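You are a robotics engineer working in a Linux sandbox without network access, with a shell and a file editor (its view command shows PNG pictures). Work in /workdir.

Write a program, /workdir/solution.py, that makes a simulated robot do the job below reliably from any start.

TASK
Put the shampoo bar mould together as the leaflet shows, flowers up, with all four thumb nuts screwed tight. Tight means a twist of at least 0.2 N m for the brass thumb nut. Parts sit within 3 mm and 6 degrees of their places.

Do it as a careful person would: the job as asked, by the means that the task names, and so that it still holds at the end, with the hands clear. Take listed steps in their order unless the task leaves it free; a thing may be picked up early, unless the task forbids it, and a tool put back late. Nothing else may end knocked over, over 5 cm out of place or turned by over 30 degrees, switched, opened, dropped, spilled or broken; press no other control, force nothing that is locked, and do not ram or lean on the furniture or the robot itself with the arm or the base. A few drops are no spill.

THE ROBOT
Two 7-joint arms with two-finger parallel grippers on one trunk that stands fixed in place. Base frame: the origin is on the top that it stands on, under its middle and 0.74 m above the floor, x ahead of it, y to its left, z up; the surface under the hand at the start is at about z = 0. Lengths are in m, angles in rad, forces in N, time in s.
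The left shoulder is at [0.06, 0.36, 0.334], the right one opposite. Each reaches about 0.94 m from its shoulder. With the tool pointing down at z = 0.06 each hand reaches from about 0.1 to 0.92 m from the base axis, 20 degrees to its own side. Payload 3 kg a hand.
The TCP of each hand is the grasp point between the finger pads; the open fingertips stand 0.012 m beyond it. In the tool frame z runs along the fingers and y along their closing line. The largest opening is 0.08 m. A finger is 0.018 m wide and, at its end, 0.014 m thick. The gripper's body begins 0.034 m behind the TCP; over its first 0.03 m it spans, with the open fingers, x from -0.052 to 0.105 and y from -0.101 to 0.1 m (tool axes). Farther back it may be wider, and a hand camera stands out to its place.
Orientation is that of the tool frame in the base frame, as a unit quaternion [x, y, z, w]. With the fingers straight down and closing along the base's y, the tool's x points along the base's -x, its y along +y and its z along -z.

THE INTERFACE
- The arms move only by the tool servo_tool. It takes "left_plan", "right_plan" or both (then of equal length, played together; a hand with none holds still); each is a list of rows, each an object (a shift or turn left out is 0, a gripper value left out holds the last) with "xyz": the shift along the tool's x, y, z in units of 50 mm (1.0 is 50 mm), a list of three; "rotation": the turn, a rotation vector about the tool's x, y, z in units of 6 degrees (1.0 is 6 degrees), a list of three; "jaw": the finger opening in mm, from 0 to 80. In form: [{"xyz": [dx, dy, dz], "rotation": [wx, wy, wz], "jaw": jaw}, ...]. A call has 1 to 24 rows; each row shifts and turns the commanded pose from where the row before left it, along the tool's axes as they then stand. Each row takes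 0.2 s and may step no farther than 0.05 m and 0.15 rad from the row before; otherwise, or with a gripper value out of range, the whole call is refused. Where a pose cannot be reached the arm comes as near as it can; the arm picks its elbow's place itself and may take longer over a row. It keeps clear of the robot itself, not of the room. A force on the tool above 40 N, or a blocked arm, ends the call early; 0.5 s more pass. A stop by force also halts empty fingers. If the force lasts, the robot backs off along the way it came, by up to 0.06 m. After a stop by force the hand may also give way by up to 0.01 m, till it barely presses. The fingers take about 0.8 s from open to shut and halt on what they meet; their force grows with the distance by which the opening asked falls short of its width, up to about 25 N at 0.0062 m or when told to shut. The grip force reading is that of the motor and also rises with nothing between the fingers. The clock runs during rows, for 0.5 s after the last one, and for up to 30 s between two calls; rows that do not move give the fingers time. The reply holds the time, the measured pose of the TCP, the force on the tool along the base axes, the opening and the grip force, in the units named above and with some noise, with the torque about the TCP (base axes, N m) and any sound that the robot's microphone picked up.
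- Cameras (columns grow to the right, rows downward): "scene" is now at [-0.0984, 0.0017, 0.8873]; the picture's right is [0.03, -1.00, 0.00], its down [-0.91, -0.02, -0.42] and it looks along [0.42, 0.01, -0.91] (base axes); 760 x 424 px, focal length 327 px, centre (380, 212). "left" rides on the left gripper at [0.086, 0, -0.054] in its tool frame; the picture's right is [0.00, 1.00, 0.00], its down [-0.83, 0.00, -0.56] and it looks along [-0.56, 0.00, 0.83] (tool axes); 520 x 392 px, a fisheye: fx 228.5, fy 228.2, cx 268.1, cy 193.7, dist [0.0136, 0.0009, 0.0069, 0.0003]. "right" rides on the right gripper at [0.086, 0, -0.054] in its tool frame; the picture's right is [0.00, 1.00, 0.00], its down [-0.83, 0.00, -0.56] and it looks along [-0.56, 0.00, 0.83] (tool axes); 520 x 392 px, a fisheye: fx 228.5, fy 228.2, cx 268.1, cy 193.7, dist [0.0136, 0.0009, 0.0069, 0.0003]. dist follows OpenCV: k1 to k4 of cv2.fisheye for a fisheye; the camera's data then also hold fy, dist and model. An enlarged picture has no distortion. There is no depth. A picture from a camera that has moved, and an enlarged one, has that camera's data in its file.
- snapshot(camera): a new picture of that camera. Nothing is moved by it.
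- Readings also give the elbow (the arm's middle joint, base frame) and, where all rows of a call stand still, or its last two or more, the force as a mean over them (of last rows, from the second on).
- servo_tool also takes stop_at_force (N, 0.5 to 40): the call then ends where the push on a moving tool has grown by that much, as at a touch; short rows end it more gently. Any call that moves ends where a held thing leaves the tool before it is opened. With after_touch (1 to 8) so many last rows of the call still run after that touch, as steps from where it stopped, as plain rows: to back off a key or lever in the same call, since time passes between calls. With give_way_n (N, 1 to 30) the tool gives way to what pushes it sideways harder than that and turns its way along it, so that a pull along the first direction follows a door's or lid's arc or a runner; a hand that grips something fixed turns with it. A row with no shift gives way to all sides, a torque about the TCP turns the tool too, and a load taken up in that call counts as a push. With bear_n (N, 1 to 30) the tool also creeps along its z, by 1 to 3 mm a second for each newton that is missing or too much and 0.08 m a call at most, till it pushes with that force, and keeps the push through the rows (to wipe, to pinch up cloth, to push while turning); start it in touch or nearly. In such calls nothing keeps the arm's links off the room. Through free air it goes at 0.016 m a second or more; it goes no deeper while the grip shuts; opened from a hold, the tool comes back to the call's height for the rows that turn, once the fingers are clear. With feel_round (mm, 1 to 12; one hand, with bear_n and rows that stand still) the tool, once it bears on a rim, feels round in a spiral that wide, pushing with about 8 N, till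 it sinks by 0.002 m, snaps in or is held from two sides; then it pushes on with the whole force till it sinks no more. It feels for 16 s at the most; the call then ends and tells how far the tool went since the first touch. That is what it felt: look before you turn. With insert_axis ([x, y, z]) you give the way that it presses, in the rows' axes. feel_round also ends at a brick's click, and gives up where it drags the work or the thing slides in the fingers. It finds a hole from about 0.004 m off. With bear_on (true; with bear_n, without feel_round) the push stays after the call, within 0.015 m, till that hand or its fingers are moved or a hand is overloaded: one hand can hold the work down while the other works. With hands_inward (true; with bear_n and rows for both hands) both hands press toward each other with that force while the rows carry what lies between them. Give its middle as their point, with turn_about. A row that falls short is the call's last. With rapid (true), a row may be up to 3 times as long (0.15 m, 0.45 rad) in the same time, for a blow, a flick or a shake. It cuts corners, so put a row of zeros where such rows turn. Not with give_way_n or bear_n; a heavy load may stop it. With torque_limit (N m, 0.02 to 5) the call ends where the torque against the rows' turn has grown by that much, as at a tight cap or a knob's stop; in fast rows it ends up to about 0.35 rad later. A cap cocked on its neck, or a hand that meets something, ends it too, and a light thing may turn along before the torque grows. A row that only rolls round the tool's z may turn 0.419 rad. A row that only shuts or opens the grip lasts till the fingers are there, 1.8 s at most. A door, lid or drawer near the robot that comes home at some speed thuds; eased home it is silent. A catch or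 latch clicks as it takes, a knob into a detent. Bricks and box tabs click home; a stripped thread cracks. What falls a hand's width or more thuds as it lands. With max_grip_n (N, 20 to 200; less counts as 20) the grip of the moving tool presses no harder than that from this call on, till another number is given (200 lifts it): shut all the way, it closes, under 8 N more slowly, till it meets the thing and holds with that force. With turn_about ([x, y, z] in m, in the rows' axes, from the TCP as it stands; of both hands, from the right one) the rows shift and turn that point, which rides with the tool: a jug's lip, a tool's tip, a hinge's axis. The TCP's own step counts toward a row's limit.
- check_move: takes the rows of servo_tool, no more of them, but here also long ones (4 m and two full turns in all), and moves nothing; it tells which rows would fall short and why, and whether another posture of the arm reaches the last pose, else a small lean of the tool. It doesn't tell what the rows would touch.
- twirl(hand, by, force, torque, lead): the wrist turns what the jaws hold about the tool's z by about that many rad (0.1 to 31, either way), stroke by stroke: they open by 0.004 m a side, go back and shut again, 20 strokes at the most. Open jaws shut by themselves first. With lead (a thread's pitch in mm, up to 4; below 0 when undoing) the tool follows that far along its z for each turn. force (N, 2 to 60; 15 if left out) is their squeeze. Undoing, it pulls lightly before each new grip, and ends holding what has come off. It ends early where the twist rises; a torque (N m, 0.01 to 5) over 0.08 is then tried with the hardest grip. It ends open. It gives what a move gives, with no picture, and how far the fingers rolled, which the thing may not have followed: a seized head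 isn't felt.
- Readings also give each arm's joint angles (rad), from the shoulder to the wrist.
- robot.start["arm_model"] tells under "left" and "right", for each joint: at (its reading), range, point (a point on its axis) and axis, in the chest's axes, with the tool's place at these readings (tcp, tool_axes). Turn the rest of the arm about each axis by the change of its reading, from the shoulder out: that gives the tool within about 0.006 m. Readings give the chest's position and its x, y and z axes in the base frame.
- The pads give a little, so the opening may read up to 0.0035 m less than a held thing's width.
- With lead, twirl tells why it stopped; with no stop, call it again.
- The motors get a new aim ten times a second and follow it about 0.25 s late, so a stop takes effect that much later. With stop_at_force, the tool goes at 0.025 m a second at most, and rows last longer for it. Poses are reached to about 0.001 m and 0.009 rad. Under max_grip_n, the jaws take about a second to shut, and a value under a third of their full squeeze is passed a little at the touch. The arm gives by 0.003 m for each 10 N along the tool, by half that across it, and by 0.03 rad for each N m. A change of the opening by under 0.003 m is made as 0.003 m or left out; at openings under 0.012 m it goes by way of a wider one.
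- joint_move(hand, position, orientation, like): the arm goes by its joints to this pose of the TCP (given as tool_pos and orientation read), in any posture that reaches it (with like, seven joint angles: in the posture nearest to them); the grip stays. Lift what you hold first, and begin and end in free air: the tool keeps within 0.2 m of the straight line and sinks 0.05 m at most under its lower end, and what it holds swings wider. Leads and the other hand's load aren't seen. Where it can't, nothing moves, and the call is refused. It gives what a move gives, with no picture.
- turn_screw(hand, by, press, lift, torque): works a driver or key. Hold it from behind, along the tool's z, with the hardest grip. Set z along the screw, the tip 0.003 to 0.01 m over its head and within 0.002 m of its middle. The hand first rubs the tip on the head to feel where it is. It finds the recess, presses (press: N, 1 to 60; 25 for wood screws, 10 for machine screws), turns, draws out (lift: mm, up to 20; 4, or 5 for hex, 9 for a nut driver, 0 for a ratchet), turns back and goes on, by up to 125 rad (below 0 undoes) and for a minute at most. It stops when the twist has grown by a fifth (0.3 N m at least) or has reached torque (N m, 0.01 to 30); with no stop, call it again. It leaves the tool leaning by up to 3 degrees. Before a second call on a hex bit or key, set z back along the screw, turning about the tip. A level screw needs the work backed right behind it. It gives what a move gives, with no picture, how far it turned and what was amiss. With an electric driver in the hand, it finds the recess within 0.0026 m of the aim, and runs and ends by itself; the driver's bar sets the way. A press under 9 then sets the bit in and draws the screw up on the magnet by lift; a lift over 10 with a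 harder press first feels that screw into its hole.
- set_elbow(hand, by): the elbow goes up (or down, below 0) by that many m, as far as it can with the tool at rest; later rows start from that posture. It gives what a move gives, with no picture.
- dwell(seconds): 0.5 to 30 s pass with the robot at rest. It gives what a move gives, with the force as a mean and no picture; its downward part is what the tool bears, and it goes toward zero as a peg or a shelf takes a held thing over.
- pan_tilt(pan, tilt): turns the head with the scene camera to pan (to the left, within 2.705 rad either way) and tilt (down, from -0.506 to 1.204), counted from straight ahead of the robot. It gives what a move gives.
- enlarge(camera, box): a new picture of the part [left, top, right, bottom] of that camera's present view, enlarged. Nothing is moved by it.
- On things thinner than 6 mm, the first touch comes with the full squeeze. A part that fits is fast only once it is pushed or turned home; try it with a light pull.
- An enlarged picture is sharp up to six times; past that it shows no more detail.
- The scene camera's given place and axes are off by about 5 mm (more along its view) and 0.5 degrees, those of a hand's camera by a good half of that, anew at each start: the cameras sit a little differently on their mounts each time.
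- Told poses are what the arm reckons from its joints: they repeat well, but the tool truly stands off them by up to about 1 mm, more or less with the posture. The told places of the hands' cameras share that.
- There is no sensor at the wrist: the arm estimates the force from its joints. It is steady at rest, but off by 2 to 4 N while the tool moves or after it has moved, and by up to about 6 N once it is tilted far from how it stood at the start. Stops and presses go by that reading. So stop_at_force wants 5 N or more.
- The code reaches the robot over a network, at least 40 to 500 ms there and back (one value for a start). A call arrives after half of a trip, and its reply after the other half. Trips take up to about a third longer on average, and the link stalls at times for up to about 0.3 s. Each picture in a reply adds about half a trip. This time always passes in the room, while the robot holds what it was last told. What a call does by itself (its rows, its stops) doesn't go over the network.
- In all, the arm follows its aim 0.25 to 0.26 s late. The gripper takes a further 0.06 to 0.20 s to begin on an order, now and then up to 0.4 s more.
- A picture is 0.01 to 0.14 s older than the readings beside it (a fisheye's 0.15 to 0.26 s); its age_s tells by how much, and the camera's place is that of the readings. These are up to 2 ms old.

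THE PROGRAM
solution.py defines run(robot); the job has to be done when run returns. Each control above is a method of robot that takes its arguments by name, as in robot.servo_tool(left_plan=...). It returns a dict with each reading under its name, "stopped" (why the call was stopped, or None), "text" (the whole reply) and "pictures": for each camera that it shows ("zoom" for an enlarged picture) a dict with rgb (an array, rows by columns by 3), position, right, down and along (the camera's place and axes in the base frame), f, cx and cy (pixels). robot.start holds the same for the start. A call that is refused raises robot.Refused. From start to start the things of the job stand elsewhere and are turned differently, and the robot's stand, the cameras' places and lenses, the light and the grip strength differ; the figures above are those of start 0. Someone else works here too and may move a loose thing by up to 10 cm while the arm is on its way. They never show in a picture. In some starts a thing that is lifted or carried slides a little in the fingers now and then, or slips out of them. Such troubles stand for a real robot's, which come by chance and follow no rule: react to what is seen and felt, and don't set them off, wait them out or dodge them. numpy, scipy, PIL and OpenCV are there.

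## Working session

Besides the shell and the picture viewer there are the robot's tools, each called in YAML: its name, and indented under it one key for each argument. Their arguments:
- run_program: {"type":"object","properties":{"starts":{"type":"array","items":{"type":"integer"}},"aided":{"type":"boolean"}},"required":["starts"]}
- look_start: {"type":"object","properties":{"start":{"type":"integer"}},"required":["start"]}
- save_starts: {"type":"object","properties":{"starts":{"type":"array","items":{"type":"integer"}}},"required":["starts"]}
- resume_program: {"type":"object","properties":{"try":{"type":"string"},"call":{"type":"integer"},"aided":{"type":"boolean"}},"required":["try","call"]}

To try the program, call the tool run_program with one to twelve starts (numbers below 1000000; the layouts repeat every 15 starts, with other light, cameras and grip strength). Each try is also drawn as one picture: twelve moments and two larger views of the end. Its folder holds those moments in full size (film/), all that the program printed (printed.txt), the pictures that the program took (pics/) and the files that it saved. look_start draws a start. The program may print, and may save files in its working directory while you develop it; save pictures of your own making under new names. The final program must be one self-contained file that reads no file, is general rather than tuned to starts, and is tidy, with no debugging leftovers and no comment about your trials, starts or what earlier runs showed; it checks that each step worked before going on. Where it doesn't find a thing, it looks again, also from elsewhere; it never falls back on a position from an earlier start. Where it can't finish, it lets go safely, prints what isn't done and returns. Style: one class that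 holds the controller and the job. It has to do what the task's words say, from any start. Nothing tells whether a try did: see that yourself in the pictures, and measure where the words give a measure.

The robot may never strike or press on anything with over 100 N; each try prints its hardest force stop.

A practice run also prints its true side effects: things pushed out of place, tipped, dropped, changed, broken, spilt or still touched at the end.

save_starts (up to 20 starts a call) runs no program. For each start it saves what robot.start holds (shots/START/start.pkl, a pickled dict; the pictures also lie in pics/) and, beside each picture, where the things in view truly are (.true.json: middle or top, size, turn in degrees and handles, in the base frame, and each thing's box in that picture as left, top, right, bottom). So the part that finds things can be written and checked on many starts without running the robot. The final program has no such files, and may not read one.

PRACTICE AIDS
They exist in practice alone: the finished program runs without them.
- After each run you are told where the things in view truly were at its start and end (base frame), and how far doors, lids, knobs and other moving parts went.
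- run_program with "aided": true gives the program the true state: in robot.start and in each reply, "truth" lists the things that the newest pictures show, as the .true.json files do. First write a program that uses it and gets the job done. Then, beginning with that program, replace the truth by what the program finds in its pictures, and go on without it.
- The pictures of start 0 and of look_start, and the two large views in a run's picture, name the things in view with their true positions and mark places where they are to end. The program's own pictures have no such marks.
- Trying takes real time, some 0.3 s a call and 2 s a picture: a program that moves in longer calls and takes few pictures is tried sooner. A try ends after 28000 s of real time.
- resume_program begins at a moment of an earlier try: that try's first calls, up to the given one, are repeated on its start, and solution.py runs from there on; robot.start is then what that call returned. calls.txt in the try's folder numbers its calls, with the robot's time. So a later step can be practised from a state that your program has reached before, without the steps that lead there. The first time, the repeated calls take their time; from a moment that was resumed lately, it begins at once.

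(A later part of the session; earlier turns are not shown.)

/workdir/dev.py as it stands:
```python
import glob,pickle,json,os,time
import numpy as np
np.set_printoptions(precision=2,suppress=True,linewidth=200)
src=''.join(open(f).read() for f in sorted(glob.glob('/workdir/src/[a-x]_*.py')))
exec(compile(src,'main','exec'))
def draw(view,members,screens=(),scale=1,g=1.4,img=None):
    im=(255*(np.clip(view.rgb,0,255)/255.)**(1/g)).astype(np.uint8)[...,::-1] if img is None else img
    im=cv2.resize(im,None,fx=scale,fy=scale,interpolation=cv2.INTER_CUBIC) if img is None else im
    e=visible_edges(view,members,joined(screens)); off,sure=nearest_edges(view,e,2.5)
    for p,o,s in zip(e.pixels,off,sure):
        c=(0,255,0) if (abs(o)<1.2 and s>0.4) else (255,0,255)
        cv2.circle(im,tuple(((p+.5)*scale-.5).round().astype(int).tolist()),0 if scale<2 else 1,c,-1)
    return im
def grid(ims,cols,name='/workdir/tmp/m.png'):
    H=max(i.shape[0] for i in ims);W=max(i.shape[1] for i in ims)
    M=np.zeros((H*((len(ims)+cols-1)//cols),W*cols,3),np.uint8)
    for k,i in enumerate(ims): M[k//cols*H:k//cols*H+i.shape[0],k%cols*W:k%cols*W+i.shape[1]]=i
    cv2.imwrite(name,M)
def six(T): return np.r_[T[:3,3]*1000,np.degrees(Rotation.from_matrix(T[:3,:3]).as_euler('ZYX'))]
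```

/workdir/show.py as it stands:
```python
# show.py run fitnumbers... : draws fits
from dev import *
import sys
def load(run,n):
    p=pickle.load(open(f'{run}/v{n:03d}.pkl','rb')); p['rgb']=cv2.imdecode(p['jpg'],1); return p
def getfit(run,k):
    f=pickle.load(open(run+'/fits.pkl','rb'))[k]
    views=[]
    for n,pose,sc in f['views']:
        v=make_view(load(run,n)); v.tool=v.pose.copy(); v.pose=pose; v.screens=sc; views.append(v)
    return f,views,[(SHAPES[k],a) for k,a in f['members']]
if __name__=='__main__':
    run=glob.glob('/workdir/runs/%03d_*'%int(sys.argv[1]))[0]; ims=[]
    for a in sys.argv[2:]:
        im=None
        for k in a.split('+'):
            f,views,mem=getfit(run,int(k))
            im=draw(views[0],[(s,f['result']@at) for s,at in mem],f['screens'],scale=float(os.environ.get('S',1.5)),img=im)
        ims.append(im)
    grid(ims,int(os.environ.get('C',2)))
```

run_program:
  starts: [0,1,2,3,5,9,13,16]
  aided: true

```text
start 0: the program ran to its end; ended at 823 s after 339 calls; force stops 0; side effects: none; picture: runs/013_start0/film.png
truly, at the start (base frame, m): mould base middle [0.307, 0.104, 0.053], turned 167.0 degrees; flower plate middle [0.428, -0.07, 0.013], turned 0.0 degrees; short wall middle [0.368, 0.372, 0.034], turned 0.0 degrees; long wall middle [0.368, 0.28, 0.031], turned 0.0 degrees; short divider middle [0.428, -0.205, 0.026], turned 0.0 degrees; clamp bar middle [0.458, 0.498, 0.014], turned -18.0 degrees; flower plate middle [0.428, -0.148, 0.013], turned 0.0 degrees; short wall middle [0.368, 0.418, 0.034], turned 0.0 degrees; long wall middle [0.368, 0.326, 0.031], turned 0.0 degrees; short divider middle [0.428, -0.252, 0.026], turned 0.0 degrees; clamp bar middle [0.308, -0.15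, 0.014], turned -90.0 degrees; long divider middle [0.493, 0.11, 0.031], turned -90.0 degrees; brass thumb nut middle [0.269, -0.045, 0.015], turned -5.0 degrees; brass thumb nut middle [0.121, -0.136, 0.007], turned 20.0 degrees; brass thumb nut middle [0.24, -0.32, 0.007], turned 108.0 degrees; brass thumb nut middle [0.125, -0.241, 0.007], turned 83.0 degrees
truly, at the end (base frame, m): mould base middle [0.306, 0.104, 0.053], turned 166.0 degrees; flower plate middle [0.313, 0.131, 0.033], turned -14.0 degrees; short wall middle [0.388, 0.083, 0.049], turned -104.0 degrees; long wall middle [0.32, 0.161, 0.051], turned -15.0 degrees; short divider middle [0.332, 0.098, 0.056], turned 76.0 degrees; clamp bar middle [0.209, 0.129, 0.081], turned -104.0 degrees; flower plate middle [0.3, 0.078, 0.033], turned 166.0 degrees; short wall middle [0.223, 0.126, 0.049], turned -104.0 degrees; long wall middle [0.292, 0.048, 0.051], turned 166.0 degrees; short divider middle [0.28, 0.112, 0.056], turned 76.0 degrees; clamp bar middle [0.402, 0.08, 0.081], turned -105.0 degrees; long divider middle [0.306, 0.105, 0.051], turned -14.0 degrees; brass thumb nut middle [0.421, 0.153, 0.093], turned 169.0 degrees; brass thumb nut middle [0.384, 0.006, 0.094], turned 176.0 degrees; brass thumb nut middle [0.24, -0.32, 0.007], turned 108.0 degrees; brass thumb nut middle [0.125, -0.241, 0.007], turned 83.0 degrees
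mishap at call 249 the clamp bar can't be fitted as it is held
mishap at call 330 joint_move was refused: it found no way there; nothing moved
mishap at call 332 joint_move was refused: it found no way there; nothing moved
mishap at call 333 joint_move was refused: it found no way there; nothing moved
mishap at call 334 joint_move was refused: it found no way there; nothing moved
filled 13 calls 335 views 84 time 815.5

start 1: the program ran to its end; ended at 561 s after 290 calls; force stops 1, the hardest at 40 N; side effects: mo nut1 is still touched; picture: runs/013_start1/film.png
truly, at the start (base frame, m): mould base middle [0.284, 0.112, 0.053], turned 97.0 degrees; flower plate middle [0.428, -0.07, 0.013], turned 0.0 degrees; short wall middle [0.368, 0.372, 0.034], turned 0.0 degrees; long wall middle [0.368, 0.28, 0.031], turned 0.0 degrees; short divider middle [0.428, -0.205, 0.026], turned 0.0 degrees; clamp bar middle [0.379, 0.505, 0.014], turned 7.0 degrees; flower plate middle [0.428, -0.148, 0.013], turned 0.0 degrees; short wall middle [0.368, 0.418, 0.034], turned 0.0 degrees; long wall middle [0.368, 0.326, 0.031], turned 0.0 degrees; short divider middle [0.428, -0.252, 0.026], turned 0.0 degrees; clamp bar middle [0.308, -0.15, 0.014], turned -90.0 degrees; long divider middle [0.493, 0.11, 0.031], turned -90.0 degrees; brass thumb nut middle [0.097, -0.019, 0.007], turned -63.0 degrees; brass thumb nut middle [0.231, -0.155, 0.015], turned -76.0 degrees; brass thumb nut middle [0.273, -0.324, 0.007], turned -179.0 degrees; brass thumb nut middle [0.164, -0.176, 0.007], turned 29.0 degrees
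truly, at the end (base frame, m): mould base middle [0.33, 0.012, 0.053], turned 107.0 degrees; flower plate middle [0.355, 0.02, 0.034], turned 107.0 degrees; short wall middle [0.354, -0.069, 0.049], turned -163.0 degrees; long wall middle [0.385, 0.029, 0.052], turned 107.0 degrees; short divider middle [0.337, -0.014, 0.056], turned -163.0 degrees; clamp bar middle [0.358, -0.083, 0.081], turned 17.0 degrees; flower plate middle [0.304, 0.004, 0.033], turned -73.0 degrees; short wall middle [0.305, 0.093, 0.049], turned 17.0 degrees; long wall middle [0.274, -0.005, 0.051], turned 107.0 degrees; short divider middle [0.321, 0.038, 0.056], turned 17.0 degrees; clamp bar middle [0.3, 0.108, 0.081], turned 17.0 degrees; long divider middle [0.329, 0.012, 0.051], turned -73.0 degrees; brass thumb nut middle [0.097, -0.019, 0.007], turned -63.0 degrees; brass thumb nut middle [0.432, -0.062, 0.095], turned 135.0 degrees; brass thumb nut middle [0.273, -0.324, 0.007], turned -179.0 degrees; brass thumb nut middle [0.164, -0.176, 0.007], turned 29.0 degrees
mishap at call 43 the flower plate isn't in the fingers
mishap at call 271 twirl was refused: the controller broke the call off; the robot may have moved
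mishap at call 287 the base isn't where it was
imeError: the base isn't where it was

During handling of the above exception, another exception occurred:

Traceback (most recent call last):
  File "solution.py", line 1174, in run
    job.work()
    ~~~~~~~~^^
  File "solution.py", line 1095, in work
    self.recover(seat)
    ~~~~~~~~~~~~^^^^^^
  File "solution.py", line 1078, in recover
    self.stage(plan)
    ~~~~~~~~~~^^^^^^
  File "solution.py", line 979, in stage
    self.reach(hand, shifted(plan.put.tool, 0.04 * UP), rest=1)
    ~~~~~~~~~~^^^^^^^^^^^^^^^^^^^^^^^^^^^^^^^^^^^^^^^^^^^^^^^^^
  File "solution.py", line 693, in reach
    raise RuntimeError("the hand was held up on its way")
RuntimeError: the hand was held up on its way

filled 11 calls 289 views 69 time 560.9

start 2: the program ran to its end; ended at 498 s after 361 calls; force stops 0; side effects: none; picture: runs/013_start2/film.png
truly, at the start (base frame, m): mould base middle [0.283, 0.11, 0.053], turned -90.0 degrees; flower plate middle [0.378, -0.07, 0.013], turned 0.0 degrees; short wall middle [0.318, 0.372, 0.034], turned 0.0 degrees; long wall middle [0.318, 0.28, 0.031], turned 0.0 degrees; short divider middle [0.378, -0.205, 0.026], turned 0.0 degrees; clamp bar middle [0.318, 0.468, 0.014], turned 0.0 degrees; flower plate middle [0.378, -0.148, 0.013], turned 0.0 degrees; short wall middle [0.318, 0.418, 0.034], turned 0.0 degrees; long wall middle [0.318, 0.326, 0.031], turned 0.0 degrees; short divider middle [0.378, -0.252, 0.026], turned 0.0 degrees; clamp bar middle [0.232, -0.133, 0.014], turned -83.0 degrees; long divider middle [0.443, 0.11, 0.031], turned -90.0 degrees; brass thumb nut middle [0.117, -0.011, 0.007], turned 167.0 degrees; brass thumb nut middle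 [0.111, -0.101, 0.007], turned -30.0 degrees; brass thumb nut middle [0.195, -0.315, 0.007], turned 115.0 degrees; brass thumb nut middle [0.248, -0.319, 0.007], turned -174.0 degrees
truly, at the end (base frame, m): mould base middle [0.283, 0.11, 0.053], turned -90.0 degrees; flower plate middle [0.255, 0.11, 0.033], turned -90.0 degrees; short wall middle [0.283, 0.196, 0.049], turned 0.0 degrees; long wall middle [0.341, 0.111, 0.051], turned -90.0 degrees; short divider middle [0.38, -0.102, 0.026], turned 45.0 degrees; clamp bar middle [0.318, 0.468, 0.014], turned 0.0 degrees; flower plate middle [0.311, 0.11, 0.033], turned 90.0 degrees; short wall middle [0.283, 0.026, 0.049], turned 0.0 degrees; long wall middle [0.225, 0.111, 0.051], turned -90.0 degrees; short divider middle [0.378, -0.252, 0.026], turned 0.0 degrees; clamp bar middle [0.232, -0.133, 0.014], turned -83.0 degrees; long divider middle [0.282, 0.111, 0.051], turned -90.0 degrees; brass thumb nut middle [0.117, -0.011, 0.007], turned 167.0 degrees; brass thumb nut middle [0.111, -0.101, 0.007], turned -30.0 degrees; brass thumb nut middle [0.195, -0.315, 0.007], turned 115.0 degrees; brass thumb nut middle [0.248, -0.319, 0.007], turned -174.0 degrees
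mishap at call 208 the short divider doesn't go in
mishap at call 256 the short divider doesn't go in
mishap at call 302 the short divider doesn't go in
mishap at call 350 the short divider doesn't go in
filled 7 calls 361 views 91 time 497.9

start 3: the program ran to its end; ended at 469 s after 345 calls; force stops 0; side effects: none; picture: runs/013_start3/film.png
truly, at the start (base frame, m): mould base middle [0.271, 0.143, 0.053], turned -48.0 degrees; flower plate middle [0.428, -0.07, 0.013], turned 0.0 degrees; short wall middle [0.368, 0.372, 0.034], turned 0.0 degrees; long wall middle [0.458, 0.096, 0.031], turned 96.0 degrees; short divider middle [0.428, -0.205, 0.026], turned 0.0 degrees; clamp bar middle [0.371, 0.501, 0.014], turned -3.0 degrees; flower plate middle [0.428, -0.148, 0.013], turned 0.0 degrees; short wall middle [0.368, 0.418, 0.034], turned 0.0 degrees; long wall middle [0.368, 0.326, 0.031], turned 0.0 degrees; short divider middle [0.428, -0.252, 0.026], turned 0.0 degrees; clamp bar middle [0.308, -0.15, 0.014], turned -90.0 degrees; long divider middle [0.493, 0.11, 0.031], turned -90.0 degrees; brass thumb nut middle [0.135, -0.047, 0.007], turned -92.0 degrees; brass thumb nut middle [0.214, -0.125, 0.015], turned 72.0 degrees; brass thumb nut middle [0.251, -0.285, 0.015], turned -4.0 degrees; brass thumb nut middle [0.213, -0.191, 0.015], turned -146.0 degrees
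truly, at the end (base frame, m): mould base middle [0.271, 0.143, 0.053], turned -48.0 degrees; flower plate middle [0.251, 0.125, 0.033], turned -48.0 degrees; short wall middle [0.215, 0.206, 0.049], turned -138.0 degrees; long wall middle [0.315, 0.182, 0.051], turned 132.0 degrees; short divider middle [0.254, 0.163, 0.056], turned 42.0 degrees; clamp bar middle [0.338, 0.069, 0.081], turned 42.0 degrees; flower plate middle [0.291, 0.162, 0.033], turned 132.0 degrees; short wall middle [0.328, 0.08, 0.049], turned -138.0 degrees; long wall middle [0.228, 0.104, 0.051], turned -48.0 degrees; short divider middle [0.289, 0.123, 0.056], turned 42.0 degrees; clamp bar middle [0.204, 0.217, 0.081], turned -138.0 degrees; long divider middle [0.271, 0.142, 0.051], turned -48.0 degrees; brass thumb nut middle [0.39, -0.021, 0.015], turned -90.0 degrees; brass thumb nut middle [0.214, -0.125, 0.015], turned 72.0 degrees; brass thumb nut middle [0.251, -0.285, 0.015], turned -4.0 degrees; brass thumb nut middle [0.213, -0.191, 0.015], turned -146.0 degrees
mishap at call 274 joint_move was refused: it found no way there; nothing moved
mishap at call 293 joint_move was refused: it found no way there; nothing moved
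mishap at call 312 joint_move was refused: it found no way there; nothing moved
mishap at call 331 joint_move was refused: it found no way there; nothing moved
filled 11 calls 341 views 77 time 468.8

start 5: the program ran to its end; ended at 529 s after 288 calls; force stops 0; side effects: none; picture: runs/013_start5/film.png
truly, at the start (base frame, m): mould base middle [0.291, 0.049, 0.053], turned -99.0 degrees; flower plate middle [0.428, -0.12, 0.013], turned 0.0 degrees; short wall middle [0.368, 0.322, 0.034], turned 0.0 degrees; long wall middle [0.368, 0.23, 0.031], turned 0.0 degrees; short divider middle [0.428, -0.255, 0.026], turned 0.0 degrees; clamp bar middle [0.401, 0.451, 0.014], turned -5.0 degrees; flower plate middle [0.428, -0.198, 0.013], turned 0.0 degrees; short wall middle [0.368, 0.368, 0.034], turned 0.0 degrees; long wall middle [0.368, 0.276, 0.031], turned 0.0 degrees; short divider middle [0.428, -0.302, 0.026], turned 0.0 degrees; clamp bar middle [0.308, -0.2, 0.014], turned -90.0 degrees; long divider middle [0.493, 0.06, 0.031], turned -90.0 degrees; brass thumb nut middle [0.246, -0.11, 0.015], turned -90.0 degrees; brass thumb nut middle [0.172, -0.134, 0.007], turned 0.0 degrees; brass thumb nut middle [0.279, -0.339, 0.015], turned 39.0 degrees; brass thumb nut middle [0.119, -0.213, 0.007], turned 18.0 degrees
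truly, at the end (base frame, m): mould base middle [0.291, 0.049, 0.053], turned -99.0 degrees; flower plate middle [0.265, 0.054, 0.033], turned 81.0 degrees; short wall middle [0.305, 0.133, 0.049], turned 171.0 degrees; long wall middle [0.349, 0.041, 0.051], turned -99.0 degrees; short divider middle [0.296, 0.076, 0.056], turned 171.0 degrees; clamp bar middle [0.276, -0.049, 0.081], turned -9.0 degrees; flower plate middle [0.318, 0.045, 0.033], turned 81.0 degrees; short wall middle [0.278, -0.035, 0.049], turned 171.0 degrees; long wall middle [0.234, 0.059, 0.051], turned 81.0 degrees; short divider middle [0.288, 0.023, 0.056], turned -9.0 degrees; clamp bar middle [0.307, 0.148, 0.081], turned 171.0 degrees; long divider middle [0.292, 0.05, 0.051], turned -99.0 degrees; brass thumb nut middle [0.232, 0.16, 0.097], turned -167.0 degrees; brass thumb nut middle [0.172, -0.134, 0.007], turned 0.0 degrees; brass thumb nut middle [0.279, -0.339, 0.015], turned 39.0 degrees; brass thumb nut middle [0.119, -0.213, 0.007], turned 18.0 degrees
mishap at call 284 twirl was refused: the controller broke the call off; the robot may have moved
l
RuntimeError: twirl was refused: the controller broke the call off; the robot may have moved

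During handling of the above exception, another exception occurred:

Traceback (most recent call last):
  File "solution.py", line 1174, in run
    job.work()
    ~~~~~~~~^^
  File "solution.py", line 1095, in work
    self.recover(seat)
    ~~~~~~~~~~~~^^^^^^
  File "solution.py", line 1078, in recover
    self.stage(plan)
    ~~~~~~~~~~^^^^^^
  File "solution.py", line 980, in stage
    self.check_grip(hand)
    ~~~~~~~~~~~~~~~^^^^^^
  File "solution.py", line 946, in check_grip
    raise RuntimeError(f"the {self.held.kind} isn't in the fingers")
RuntimeError: the thumb nut isn't in the fingers

filled 11 calls 287 views 70 time 529.1

start 9: the program ran to its end; ended at 1828 s after 497 calls; force stops 0; side effects: none; picture: runs/013_start9/film.png
truly, at the start (base frame, m): mould base middle [0.316, 0.115, 0.053], turned 1.0 degrees; flower plate middle [0.428, -0.07, 0.013], turned 0.0 degrees; short wall middle [0.368, 0.372, 0.034], turned 0.0 degrees; long wall middle [0.401, 0.299, 0.031], turned 179.0 degrees; short divider middle [0.428, -0.205, 0.026], turned 0.0 degrees; clamp bar middle [0.356, 0.516, 0.013], turned 51.0 degrees; flower plate middle [0.428, -0.148, 0.013], turned 0.0 degrees; short wall middle [0.368, 0.418, 0.034], turned 0.0 degrees; long wall middle [0.368, 0.326, 0.031], turned 0.0 degrees; short divider middle [0.428, -0.252, 0.026], turned 0.0 degrees; clamp bar middle [0.308, -0.15, 0.014], turned -90.0 degrees; long divider middle [0.493, 0.11, 0.031], turned -90.0 degrees; brass thumb nut middle [0.119, 0.036, 0.007], turned 65.0 degrees; brass thumb nut middle [0.063, -0.12, 0.007], turned 49.0 degrees; brass thumb nut middle [0.113, -0.209, 0.007], turned -11.0 degrees; brass thumb nut middle [0.305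, -0.323, 0.007], turned 29.0 degrees
truly, at the end (base frame, m): mould base middle [0.315, 0.114, 0.053], turned 0.0 degrees; flower plate middle [0.316, 0.087, 0.033], turned -180.0 degrees; short wall middle [0.231, 0.114, 0.049], turned 90.0 degrees; long wall middle [0.316, 0.057, 0.051], turned -180.0 degrees; short divider middle [0.289, 0.114, 0.056], turned 90.0 degrees; clamp bar middle [0.415, 0.114, 0.084], turned -90.0 degrees; flower plate middle [0.315, 0.142, 0.033], turned 0.0 degrees; short wall middle [0.401, 0.115, 0.049], turned -90.0 degrees; long wall middle [0.315, 0.173, 0.051], turned 0.0 degrees; short divider middle [0.343, 0.115, 0.056], turned 90.0 degrees; clamp bar middle [0.216, 0.113, 0.085], turned -90.0 degrees; long divider middle [0.316, 0.114, 0.051], turned 0.0 degrees; brass thumb nut middle [0.216, 0.038, 0.093], turned -127.0 degrees; brass thumb nut middle [0.215, 0.189, 0.103], turned -152.0 degrees; brass thumb nut middle [0.415, 0.19, 0.102], turned -141.0 degrees; brass thumb nut middle [0.416, 0.038, 0.093], turned -157.0 degrees
mishap at call 40 the flower plate isn't where it was
mishap at call 273 the clamp bar can't be fitted as it is held
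mishap at call 312 the clamp bar doesn't go in
filled 15 calls 497 views 122 time 1828.0

start 13: the program ran to its end; ended at 857 s after 343 calls; force stops 0; side effects: none; picture: runs/013_start13/film.png
truly, at the start (base frame, m): mould base middle [0.314, 0.12, 0.053], turned -26.0 degrees; flower plate middle [0.428, -0.07, 0.013], turned 0.0 degrees; short wall middle [0.368, 0.372, 0.034], turned 0.0 degrees; long wall middle [0.368, 0.28, 0.031], turned 0.0 degrees; short divider middle [0.428, -0.205, 0.026], turned 0.0 degrees; clamp bar middle [0.368, 0.468, 0.014], turned 0.0 degrees; flower plate middle [0.428, -0.148, 0.013], turned 0.0 degrees; short wall middle [0.368, 0.418, 0.034], turned 0.0 degrees; long wall middle [0.368, 0.326, 0.031], turned 0.0 degrees; short divider middle [0.428, -0.252, 0.026], turned 0.0 degrees; clamp bar middle [0.308, -0.15, 0.014], turned -90.0 degrees; long divider middle [0.493, 0.11, 0.031], turned -90.0 degrees; brass thumb nut middle [0.12, 0.007, 0.007], turned -177.0 degrees; brass thumb nut middle [0.244, -0.106, 0.015], turned -168.0 degrees; brass thumb nut middle [0.242, -0.226, 0.015], turned 79.0 degrees; brass thumb nut middle [0.096, -0.159, 0.007], turned 34.0 degrees
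truly, at the end (base frame, m): mould base middle [0.314, 0.12, 0.053], turned -26.0 degrees; flower plate middle [0.302, 0.096, 0.033], turned 154.0 degrees; short wall middle [0.238, 0.158, 0.049], turned -116.0 degrees; long wall middle [0.288, 0.068, 0.051], turned -27.0 degrees; short divider middle [0.29, 0.132, 0.056], turned 64.0 degrees; clamp bar middle [0.225, 0.164, 0.081], turned -116.0 degrees; flower plate middle [0.326, 0.144, 0.033], turned 154.0 degrees; short wall middle [0.39, 0.082, 0.049], turned 64.0 degrees; long wall middle [0.339, 0.172, 0.051], turned -26.0 degrees; short divider middle [0.338, 0.108, 0.056], turned 64.0 degrees; clamp bar middle [0.403, 0.075, 0.081], turned 64.0 degrees; long divider middle [0.314, 0.12, 0.051], turned -26.0 degrees; brass thumb nut middle [0.191, 0.096, 0.093], turned 127.0 degrees; brass thumb nut middle [0.258, 0.232, 0.094], turned 136.0 degrees; brass thumb nut middle [0.242, -0.226, 0.015], turned 79.0 degrees; brass thumb nut middle [0.096, -0.159, 0.007], turned 34.0 degrees
mishap at call 44 the hand was held up on its way
mishap at call 236 the hand was held up on its way
mishap at call 291 the thumb nut isn't where it was
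mishap at call 315 the thumb nut isn't where it was
mishap at call 337 twirl was refused: the controller broke the call off; the robot may have moved
filled 12 calls 342 views 80 time 856.4

start 16: the program ran to its end; ended at 113 s after 80 calls; force stops 0; side effects: none; picture: runs/013_start16/film.png
truly, at the start (base frame, m): mould base middle [0.284, 0.112, 0.053], turned 97.0 degrees; flower plate middle [0.428, -0.07, 0.013], turned 0.0 degrees; short wall middle [0.368, 0.372, 0.034], turned 0.0 degrees; long wall middle [0.368, 0.28, 0.031], turned 0.0 degrees; short divider middle [0.428, -0.205, 0.026], turned 0.0 degrees; clamp bar middle [0.379, 0.505, 0.014], turned 7.0 degrees; flower plate middle [0.428, -0.148, 0.013], turned 0.0 degrees; short wall middle [0.368, 0.418, 0.034], turned 0.0 degrees; long wall middle [0.368, 0.326, 0.031], turned 0.0 degrees; short divider middle [0.428, -0.252, 0.026], turned 0.0 degrees; clamp bar middle [0.308, -0.15, 0.014], turned -90.0 degrees; long divider middle [0.493, 0.11, 0.031], turned -90.0 degrees; brass thumb nut middle [0.097, -0.019, 0.007], turned -63.0 degrees; brass thumb nut middle [0.231, -0.155, 0.015], turned -76.0 degrees; brass thumb nut middle [0.273, -0.324, 0.007], turned -179.0 degrees; brass thumb nut middle [0.164, -0.176, 0.007], turned 29.0 degrees
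truly, at the end (base frame, m): mould base middle [0.284, 0.112, 0.053], turned 97.0 degrees; flower plate middle [0.311, 0.116, 0.033], turned 97.0 degrees; short wall middle [0.368, 0.372, 0.034], turned 0.0 degrees; long wall middle [0.368, 0.28, 0.031], turned 0.0 degrees; short divider middle [0.428, -0.205, 0.026], turned 0.0 degrees; clamp bar middle [0.379, 0.505, 0.014], turned 7.0 degrees; flower plate middle [0.258, 0.109, 0.033], turned 96.0 degrees; short wall middle [0.368, 0.418, 0.034], turned 0.0 degrees; long wall middle [0.368, 0.326, 0.031], turned 0.0 degrees; short divider middle [0.428, -0.252, 0.026], turned 0.0 degrees; clamp bar middle [0.308, -0.15, 0.014], turned -90.0 degrees; long divider middle [0.493, 0.11, 0.031], turned -90.0 degrees; brass thumb nut middle [0.097, -0.019, 0.007], turned -63.0 degrees; brass thumb nut middle [0.231, -0.155, 0.015], turned -76.0 degrees; brass thumb nut middle [0.273, -0.324, 0.007], turned -179.0 degrees; brass thumb nut middle [0.164, -0.176, 0.007], turned 29.0 degrees
mishap at call 72 the flower plate doesn't go in
mishap at call 77 no flower plate is found that can be taken
mishap at call 78 no flower plate is found that can be taken
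mishap at call 79 no flower plate is found that can be taken
filled 1 calls 80 views 21 time 111.2
```

```bash
cd /workdir; ls -l --time-style=full-iso runs/013*/log.txt | awk '{print $7,$9}'; awk '/TAKE thumb/{f=1} f' runs/013_start0/log.txt | cut -c1-330 | head -62
```

```text
01:56:46.019366045 runs/013_start0/log.txt
01:32:04.470665543 runs/013_start1/log.txt
02:05:34.959763278 runs/013_start13/log.txt
00:51:48.322610536 runs/013_start16/log.txt
01:26:43.225015040 runs/013_start2/log.txt
01:16:48.140144820 runs/013_start3/log.txt
01:25:30.585832150 runs/013_start5/log.txt
03:29:19.000148772 runs/013_start9/log.txt
TAKE thumb nut [269. -45.   8.  -5.   0.   0.] right grip [ 0.   0.  14.5 80.   0.   0. ] roll 0 cost 2.8 open 40/40 drop 0.0
  280 432.7s servo l [ 208.9  125.   210.2 -103.6   11.8    0.1] w 33.7 F [ 1.4  1.7 -2.2] T [-0.1, 0.2, -0.06]  
  281 435.6s joint l [420.3 410.8 594.6   9.8   0.   -0.3] w 33.7 F [ 0.8 -1.2  0.5] T [0.24, 0.01, 0.03]  
  282 438.4s joint r [268.8 -44.5 209.6  75.   -0.   -0.3] w 25.7 F [-1.  -0.6  1.8] T [0.26, -0.11, -0.04]  
  283 440.2s servo r [269.  -44.8  82.5  75.   -0.   -0.2] w 47.7 F [-0.3 -1.4  0.3] T [0.25, -0.01, 0.03]  
    fit#125 v[72] thumb nut [269.4 -45.3   7.8  -5.   -0.   -0. ] d [ 0.4 -0.3 -0.2 -0.  -0.   0. ] sup 0.58 n 67 truth-est [-0.4  0.3  0.2] yaw -0.0 tilt 0
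  285 442.2s servo r [268.8 -45.4  47.4  75.   -0.   -0.2] w 39.6 F [-1.1 -1.4  2. ] T [0.25, 0.01, 0.09]  
  286 444.2s servo r [269.3 -44.9  22.4  75.   -0.   -0.2] w 39.6 F [-0.1 -1.6 -0.1] T [0.19, 0.01, 0.12] {'stop_at_force': 8} 
  287 445.4s servo r [269.3 -45.   22.5  75.   -0.   -0.2] w 24.9 F [-0.3 -1.5  0. ] T [0.16, 0.01, 0.12]  
  288 446.7s servo r [269.1 -45.3  37.3  75.   -0.   -0.2] w 24.9 F [ 0.4 -0.9 -0.3] T [0.22, 0.14, -0.09] {'stop_at_force': 15} 
  289 447.9s servo r [269.  -45.5  82.   75.   -0.   -0.2] w 24.9 F [-0.2 -1.2 -1.2] T [0.18, 0.13, 0.01]  
  290 449.3s servo r [269.2 -45.5 210.2  75.   -0.1  -0.2] w 24.9 F [-1.4 -1.2 -0.7] T [0.29, -0.01, -0.18]  
  291 451.7s joint r [422.4 154.9 209.7  66.3  -0.1   0.1] w 24.9 F [-0.9 -0.5  1.6] T [0.1, -0.02, 0.09]  
    fit#126 v[73] base [306.5 104.8   7.6 166.1  -0.1  -0. ] d [-0.6  0.3 -0.6  0.   0.1 -0.2] sup 0.81 n 851 truth-est [ 0.5  0.2 35.7] yaw -0.1 tilt 0
    fit#127 v[73] thumb nut [423.  155.1 194.4 -13.7   0.3  -0.4] d [-0.5 -0.5  0.8 -0.1  0.5  0. ] sup 0.72 n 62 truth-est [-0.1 -0.2  0.6] yaw -0.3 tilt 0
  293 454.0s servo r [421.2 154.8 120.2  66.3  -0.4  -0.1] w 24.9 F [-1.   0.3 -0.9] T [0.09, -0.04, 0.03]  
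    fit#128 v[74] base [306.7 105.2   8.  166.2  -0.1   0. ] d [ 0.2  0.4 -0.2 -0.   0.1  0. ] sup 0.82 n 640 truth-est [ 0.2 -0.2 35.2] yaw -0.2 tilt 0
    fit#129 v[74] thumb nut [422.  155.2 104.8 -13.7   0.2  -0.2] d [-0.1 -0.   0.1 -0.   0.1  0. ] sup 0.71 n 62 truth-est [-1.  -0.2  1.2] yaw -0.3 tilt 0
  295 455.6s servo r [421.  154.8 117.5  66.3  -0.4   0. ] w 24.9 F [-1.4 -0.9 -0.7] T [0.1, -0.13, 0.06]  
  296 458.1s servo r [421.9 155.  106.9  66.3  -0.4   0. ] w 24.9 F [-0.2  0.4  1. ] T [0.06, -0.08, 0.14] {'stop_at_force': 5} STOP stopped in row 8 (right hand): the force on the tool changed by as much as was asked; the commanded pose now lies on the row's line, as far along as t
  297 521.2s twirl r [421.9 154.8 104.  -74.2  -0.    0.3] w 39.4 F [-0.1 -0.4  0.2] T [0.12, 0.01, 0.01] {'by': 31, 'force': 15, 'torque': 0.35, 'lead': 1} 
      | fingers rolled: 18.151 / strokes: 7
  299 582.6s twirl r [421.9 155.3 102.2 -75.    0.1  -0.5] w 38.5 F [0.9 0.  0.4] T [0.14, 0.09, 0.05] {'by': 31, 'force': 15, 'torque': 0.35, 'lead': 1} 
      | fingers rolled: 15.708 / strokes: 6
  301 637.7s twirl r [422.3 154.3 100.6  94.9   0.1   0.3] w 38.3 F [-0.3 -1.9 -0.1] T [0.3, 0.02, 0.03] {'by': 31, 'force': 15, 'torque': 0.35, 'lead': 1} STOP the twist at the wrist rose to the torque asked for
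      | fingers rolled: 7.261 / strokes: 6 / stopped: the twist at the wrist rose to the torque asked for
  303 639.1s servo r [422.3 154.3 100.6  94.9   0.1   0.3] w 38.3 F [-0.3 -2.   0.1] T [0.31, 0.02, 0.03]  
  304 640.7s servo r [422.2 153.9 161.2  94.9   0.1   0.3] w 38.3 F [-0.5 -0.1 -0.3] T [0.1, 0.04, 0.02]  
    fit#130 v[78] base [307.  105.    8.3 166.   -0.1   0.1] d [ 0.2 -0.2  0.1 -0.1  0.1 -0.2] sup 0.79 n 1114 truth-est [ 0.  -1.  34.9] yaw 0.0 tilt 0
FILL thumb nut filled 12 real 1542 s
TAKE thumb nut [ 121. -136.    0.   20.    0.    0.] left grip [  0.    0.   14.5 -80.    0.    0. ] roll 0 cost 5.0 open 40/40 drop 0.0
  306 643.6s servo r [422.4 154.  209.7  94.9   0.1   0.3] w 38.3 F [-1.3  0.5 -0.1] T [0.1, -0.16, -0.08]  
  307 646.9s joint r [ 420.9 -409.6  593.8   -9.9    0.     0. ] w 38.3 F [ 0.8  0.  -0.2] T [0.12, 0.1, 0.09]  
  308 650.3s joint l [ 120.6 -135.7  209.1  -60.1    0.2    0. ] w 33.7 F [1.5 0.6 0.1] T [0.01, 0.03, 0.08]  
  309 652.1s servo l [ 121.1 -135.8   74.5  -60.1    0.2    0. ] w 47.5 F [-0.4 -0.2 -0.3] T [0.1, -0.04, 0.08]  
    fit#131 v[79] thumb nut [ 121.5 -135.7   -0.2   20.     0.1    0.1] d [ 0.5  0.3 -0.2  0.   0.1  0. ] sup 0.58 n 67 truth-est [-0.5 -0.3  0.2] yaw -0.0 tilt 0
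  311 654.1s servo l [ 121.4 -135.6   39.3  -60.1    0.2    0. ] w 39.6 F [ 1.7  0.5 -0.1] T [0.01, 0.11, 0.1]  
  312 655.9s servo l [ 121.3 -136.4   14.1  -60.     0.3   -0. ] w 39.6 F [ 0.7 -0.3  0.2] T [0.05, 0.06, 0.16] {'stop_at_force': 8} 
  313 657.2s servo l [ 121.5 -135.3   14.4  -60.1    0.1   -0.1] w 24.9 F [1.4 0.2 0.3] T [0.01, 0.04, 0.14]  
  314 658.8s servo l [ 121.  -136.1   29.3  -60.1    0.1   -0.1] w 24.9 F [ 0.   0.1 -3.1] T [0.08, -0.04, 0.02] {'stop_at_force': 15} 
  315 660.0s servo l [ 121.3 -135.5   74.7  -60.     0.3   -0. ] w 24.9 F [ 0.4  0.  -2.8] T [0.06, -0.01, -0.04]  
  316 661.6s servo l [ 121.  -135.5  209.9  -60.1    0.2    0. ] w 24.9 F [ 0.  -0.5 -2.4] T [0.21, -0.11, 0.12]  
  317 664.2s joint l [386.2   7.4 209.8 -93.6   0.1  -0.2] w 24.9 F [ 0.9  0.8 -1.6] T [-0.16, 0.09, -0.01]  
    fit#132 v[80] base [307.5 104.9   8.  166.3   0.2   0.1] d [ 0.5 -0.1 -0.2 -0.1 -0.1  0.3] sup 0.79 n 859 truth-est [-0.4 -0.9 35.3] yaw -0.3 tilt 0
    fit#133 v[80] thumb nut [385.8   6.3 195.2 -13.7   0.3   0.2] d [-1.1 -0.3  0.1 -0.   0.3 -0. ] sup 0.68 n 63 truth-est [0.2 0.7 0.8] yaw -0.3 tilt 0
  319 666.6s servo l [386.6   8.5 119.8 -93.8  -0.4   0.3] w 24.9 F [ 0.9  0.9 -0.4] T [-0.12, 0.13, 0.02]  
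    fit#134 v[81] base [307.7 104.9   8.1 166.3   0.2   0.1] d [ 0.2 -0.  -0.1 -0.1 -0.2 -0.1] sup 0.78 n 638 truth-est [-0.7 -0.9 35.1] yaw -0.3 tilt 0
    fit#135 v[81] thumb nut [386.3   7.4 105.3 -13.7  -0.3   0. ] d [ 0.  -0.  -0.  -0.   0.1  0. ] sup 0.67 n 63 truth-est [-0.3  0.6  0.7] yaw -0.3 tilt 1
  321 668.1s servo l [386.4   8.6 117.5 -93.6  -0.4   0.3] w 24.9 F [ 1.3  1.  -0.2] T [-0.16, 0.11, -0.01]  
  322 670.1s servo l [386.9   8.  110.1 -93.6  -0.4   0.3] w 24.9 F [1.3 0.5 0.3] T [0.04, 0.15, 0.03] {'stop_at_force': 5} STOP stopped in row 6 (left hand): the force on the tool changed by as much as was asked; the commanded pose now lies on the row's line, as far along as th
  323 733.4s twirl l [385.8   6.8 107.   86.    0.7   0.5] w 39.4 F [-0.1 -0.2 -1.8] T [0.11, 0.01, 0.33] {'by': 31, 'force': 15, 'torque': 0.35, 'lead': 1} 
      | fingers rolled: 18.85 / strokes: 7
  325 803.8s twirl l [384.2   5.8 104.4 140.3   0.1   0.9] w 38.3 F [-0.6  1.1 -1.6] T [-0.18, 0.0, -0.01] {'by': 31, 'force': 15, 'torque': 0.35, 'lead': 1} STOP it turns too hard, or the strokes slip, at about 0.26 N m
      | fingers rolled: 14.416 / strokes: 7 / stopped: it turns too hard, or the strokes slip, at about 0.26 N m
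  327 805.2s servo l [384.2   5.8 104.4 140.3   0.1   0.9] w 38.3 F [-0.4  1.2 -1.5] T [-0.18, -0.01, -0.01]  
  328 806.7s servo l [384.6   6.4 164.1 140.4   0.1   0.9] w 38.3 F [ 0.6  0.7 -1.5] T [-0.14, 0.1, 0.02]  
    fit#136 v[84] base [305.8 105.9   7.9 165.5   0.1   0. ] d [-1.9  1.  -0.3 -0.1 -0.1 -0.8] sup 0.73 n 688 truth-est [ 0.2 -1.9 35.4] yaw 0.5 tilt 0
FILL thumb nut filled 13 real 1026 s
TAKE thumb nut [ 240. -320.    0.  108.    0.    0.] left grip [  0.    0.   14.5 140.    0.    0. ] roll 0 cost 5.1 open 40/40 drop 0.0
  330 810.4s servo l [384.2   5.4 209.  140.3   0.1   0.9] w 38.3 F [ 0.5 -0.1 -1.5] T [0.06, -0.04, -0.11]  
  REFUSED joint_move was refused: it found no way there; nothing moved
MISHAP joint_move was refused: it found no way there; nothing moved [('brass thumb nut', [0.421, 0.153, 0.093], 169.0, 0), ('brass thumb nut', [0.384, 0.006, 0.094], 176.0, 0), ('brass thumb nut', [0.24, -0.32, 0.007], 108.0, 0), ('brass thumb nut', [0.125, -0.241, 0.007], 83.0, 0)]
```

```bash
cd /workdir && cat > t1.py <<'E'
from show import *
import sys
run=sys.argv[1]
for n in range(int(sys.argv[2]),int(sys.argv[3])+1):
    try: p=pickle.load(open(f'{run}/v{n:03d}.pkl','rb'))
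    except Exception: break
    print(n,[(t['name'][-3:],t['foot_top_z'],t['yaw'],t['tilt']) for t in p['truth'] if t['name'] in('clamp bar','brass thumb nut') and t['centre'][2]>0.06], set(k for t in p['truth'] for k in t)-{'name','centre','size','yaw','tilt','foot_top_z','box'} or '')
E
python t1.py runs/013_start0 74 84; awk '/TAKE thumb/{f=1} f' runs/013_start9/log.txt | grep -A1 -E "twirl|stop_at_force': 5" | grep -v "^--" | grep -v -E "servo.*\] +$" | cut -c1-210 | head -60
```

```text
74 [('bar', [0.075, 0.087], -104.0, 0), ('bar', [0.075, 0.087], -104.0, 0), ('nut', [0.106, 0.12], -14.0, 0)] 
75 [('bar', [0.075, 0.087], -104.0, 0), ('bar', [0.075, 0.087], -104.0, 0), ('nut', [0.09, 0.104], 34.0, 0)] 
76 [('bar', [0.075, 0.087], -104.0, 0), ('bar', [0.075, 0.087], -104.0, 0), ('nut', [0.087, 0.101], -147.0, 0)] 
77 [('bar', [0.074, 0.087], -104.0, 0), ('bar', [0.074, 0.09], -103.0, 1), ('nut', [0.086, 0.1], 169.0, 0)] 
78 [('bar', [0.074, 0.087], -104.0, 0), ('bar', [0.074, 0.09], -103.0, 1), ('nut', [0.086, 0.1], 169.0, 0)] 
79 [('bar', [0.074, 0.087], -104.0, 0), ('bar', [0.074, 0.09], -103.0, 1), ('nut', [0.086, 0.1], 169.0, 0)] 
80 [('bar', [0.074, 0.087], -104.0, 0), ('bar', [0.074, 0.09], -103.0, 1), ('nut', [0.086, 0.1], 169.0, 0), ('nut', [0.196, 0.21], -14.0, 0)] 
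81 [('bar', [0.074, 0.087], -104.0, 0), ('bar', [0.074, 0.09], -103.0, 1), ('nut', [0.086, 0.1], 169.0, 0), ('nut', [0.106, 0.12], -14.0, 1)] 
82 [('bar', [0.074, 0.087], -104.0, 0), ('bar', [0.074, 0.09], -104.0, 1), ('nut', [0.086, 0.1], 168.0, 0), ('nut', [0.09, 0.104], -21.0, 0)] 
83 [('bar', [0.075, 0.087], -104.0, 0), ('bar', [0.074, 0.087], -105.0, 0), ('nut', [0.086, 0.1], 169.0, 0), ('nut', [0.087, 0.101], 176.0, 0)] 
84 [('bar', [0.075, 0.087], -104.0, 0), ('bar', [0.074, 0.087], -105.0, 0), ('nut', [0.086, 0.1], 169.0, 0), ('nut', [0.087, 0.101], 176.0, 0)] 
  359 528.9s servo r [217.4  37.8 106.3 100.5  -0.5   0.1] w 24.5 F [-2.5  1.2 -4.2] T [-0.21, -0.23, 0.05] {'stop_at_force': 5} STOP stopped in row 7 (right hand): the force on the tool changed by as much as w
  360 592.1s twirl r [218.   36.9 105.  -29.4  -0.2   0.6] w 38.4 F [ 0.5 -0.2 -1.9] T [-0.06, 0.01, 0.1] {'by': 31, 'force': 15, 'torque': 0.35, 'lead': 1} 
      | fingers rolled: 17.977 / strokes: 7
  362 653.0s twirl r [217.3  37.4 102.3 -30.   -0.4   0.1] w 38.4 F [-3.  -0.4 -2.3] T [0.0, -0.33, 0.09] {'by': 31, 'force': 15, 'torque': 0.35, 'lead': 1} 
      | fingers rolled: 15.708 / strokes: 6
  364 718.0s twirl r [217.7  37.  100.7 -30.   -0.2   0.1] w 38.4 F [-0.2  0.  -2.8] T [-0.01, -0.01, 0.02] {'by': 31, 'force': 15, 'torque': 0.35, 'lead': 1} 
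      | fingers rolled: 15.708 / strokes: 6
  366 757.1s twirl r [217.9  37.  100.7  38.5   0.2   0.1] w 40.3 F [-1.5 -1.1  0. ] T [0.03, -0.14, -0.01] {'by': 31, 'force': 15, 'torque': 0.35, 'lead': 1} STOP the twist at the wrist rose to the torque aske
      | fingers rolled: 4.398 / strokes: 4 / stopped: the twist at the wrist rose to the torque asked for
  405 814.0s servo r [215.2 189.9 110.5 100.8  -0.2   0.5] w 24.5 F [-2.6  1.7  0.4] T [-0.16, -0.21, 0.1] {'stop_at_force': 5} STOP stopped in row 6 (right hand): the force on the tool changed by as much as wa
  406 877.2s twirl r [215.4 189.6 112.4 -39.6   0.7   0.5] w 38.4 F [-0.8 -0.8 -2.6] T [0.01, -0.08, 0.04] {'by': 31, 'force': 15, 'torque': 0.35, 'lead': 1} 
      | fingers rolled: 18.151 / strokes: 7
  408 940.1s twirl r [214.6 189.1 112.9 -40.5   0.4   0.5] w 38.4 F [-0.9 -0.8 -3.3] T [-0.01, -0.03, 0.09] {'by': 31, 'force': 15, 'torque': 0.35, 'lead': 1} 
      | fingers rolled: 15.708 / strokes: 6
  410 1001.9s twirl r [215.1 187.9 114.5 -41.5   1.    0.6] w 38.4 F [-0.4 -0.3 -2.7] T [-0.01, -0.04, 0.11] {'by': 31, 'force': 15, 'torque': 0.35, 'lead': 1} 
      | fingers rolled: 15.708 / strokes: 6
  412 1063.1s twirl r [214.7 188.3 115.7 -42.1   1.1   1.2] w 38.4 F [-0.1 -3.1 -0.8] T [0.27, -0.07, -0.01] {'by': 31, 'force': 15, 'torque': 0.35, 'lead': 1} 
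      | fingers rolled: 15.708 / strokes: 6
  414 1124.9s twirl r [215.6 188.2 117.6 -43.1   1.    1.7] w 38.1 F [-1.8 -0.6 -0.7] T [-0.1, -0.26, -0.05] {'by': 31, 'force': 15, 'torque': 0.35, 'lead': 1} 
      | fingers rolled: 15.708 / strokes: 6
  416 1187.0s twirl r [215.9 188.7 118.2 -43.5   0.8   1.4] w 38.1 F [ 0.6 -0.5 -0.3] T [0.04, 0.06, -0.04] {'by': 31, 'force': 15, 'torque': 0.35, 'lead': 1} 
      | fingers rolled: 15.708 / strokes: 6
  437 1219.5s servo l [417.8  41.  106.4 -98.9  -0.1   0.2] w 24.5 F [ 0.8 -1.8 -0.8] T [0.05, 0.04, 0.1] {'stop_at_force': 5} STOP stopped in row 8 (left hand): the force on the tool changed by as much as was 
  438 1282.4s twirl l [417.4  39.1 102.4  90.6  -0.2  -0.5] w 38.4 F [-0.1 -0.2 -0.5] T [0.09, 0.0, 0.05] {'by': 31, 'force': 15, 'torque': 0.35, 'lead': 1} 
      | fingers rolled: 18.675 / strokes: 7
  440 1343.8s twirl l [416.8  38.8 100.8  90.    0.2  -0.8] w 38.4 F [ 0.8 -0.2  0.4] T [0.13, 0.1, -0.06] {'by': 31, 'force': 15, 'torque': 0.35, 'lead': 1} 
      | fingers rolled: 15.708 / strokes: 6
  442 1392.8s twirl l [ 415.    38.2  101.1 -158.4    0.9    0.1] w 38.4 F [ 0.8 -1.7  0.7] T [0.25, 0.11, -0.17] {'by': 31, 'force': 15, 'torque': 0.35, 'lead': 1} STOP it turns too hard, or the strokes slip, 
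      | fingers rolled: 6.789 / strokes: 5 / stopped: it turns too hard, or the strokes slip, at about 0.31 N m
  480 1449.1s servo l [415.  190.8 110.8 -79.8  -1.2   0.1] w 24.8 F [-0.2 -0.4  1.7] T [0.29, 0.04, -0.1] {'stop_at_force': 5} STOP stopped in row 5 (left hand): the force on the tool changed by as much as was
  481 1511.6s twirl l [414.8 191.2 111.2 149.8   0.2   1. ] w 38.4 F [-0.6 -0.3  1.9] T [0.25, -0.11, -0.16] {'by': 31, 'force': 15, 'torque': 0.35, 'lead': 1} 
      | fingers rolled: 17.977 / strokes: 7
  483 1572.7s twirl l [415.7 191.2 111.4 149.3   0.1   1.4] w 38.4 F [ 0.2 -0.7  0.2] T [0.17, -0.02, -0.16] {'by': 31, 'force': 15, 'torque': 0.35, 'lead': 1} 
      | fingers rolled: 15.708 / strokes: 6
  485 1634.1s twirl l [415.7 190.6 110.6 149.1  -0.1   1.3] w 38.4 F [ 0.4 -1.3 -0.4] T [0.23, 0.08, -0.08] {'by': 31, 'force': 15, 'torque': 0.35, 'lead': 1} 
      | fingers rolled: 15.708 / strokes: 6
  487 1695.6s twirl l [415.4 190.  109.8 149.    0.2   1.5] w 38.4 F [-0.1 -1.7  0.2] T [0.25, 0.09, -0.06] {'by': 31, 'force': 15, 'torque': 0.35, 'lead': 1} 
      | fingers rolled: 15.708 / strokes: 6
  489 1756.6s twirl l [415.6 190.2 108.8 148.6   0.    1.4] w 38.4 F [-1.2 -1.1  0.5] T [0.14, -0.11, 0.0] {'by': 31, 'force': 15, 'torque': 0.35, 'lead': 1} 
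      | fingers rolled: 15.708 / strokes: 6
  491 1818.2s twirl l [415.6 191.  108.8 147.6   0.    1.7] w 38.4 F [ 0.9 -1.4  1.1] T [0.21, 0.22, -0.05] {'by': 31, 'force': 15, 'torque': 0.35, 'lead': 1} 
      | fingers rolled: 15.708 / strokes: 6
```

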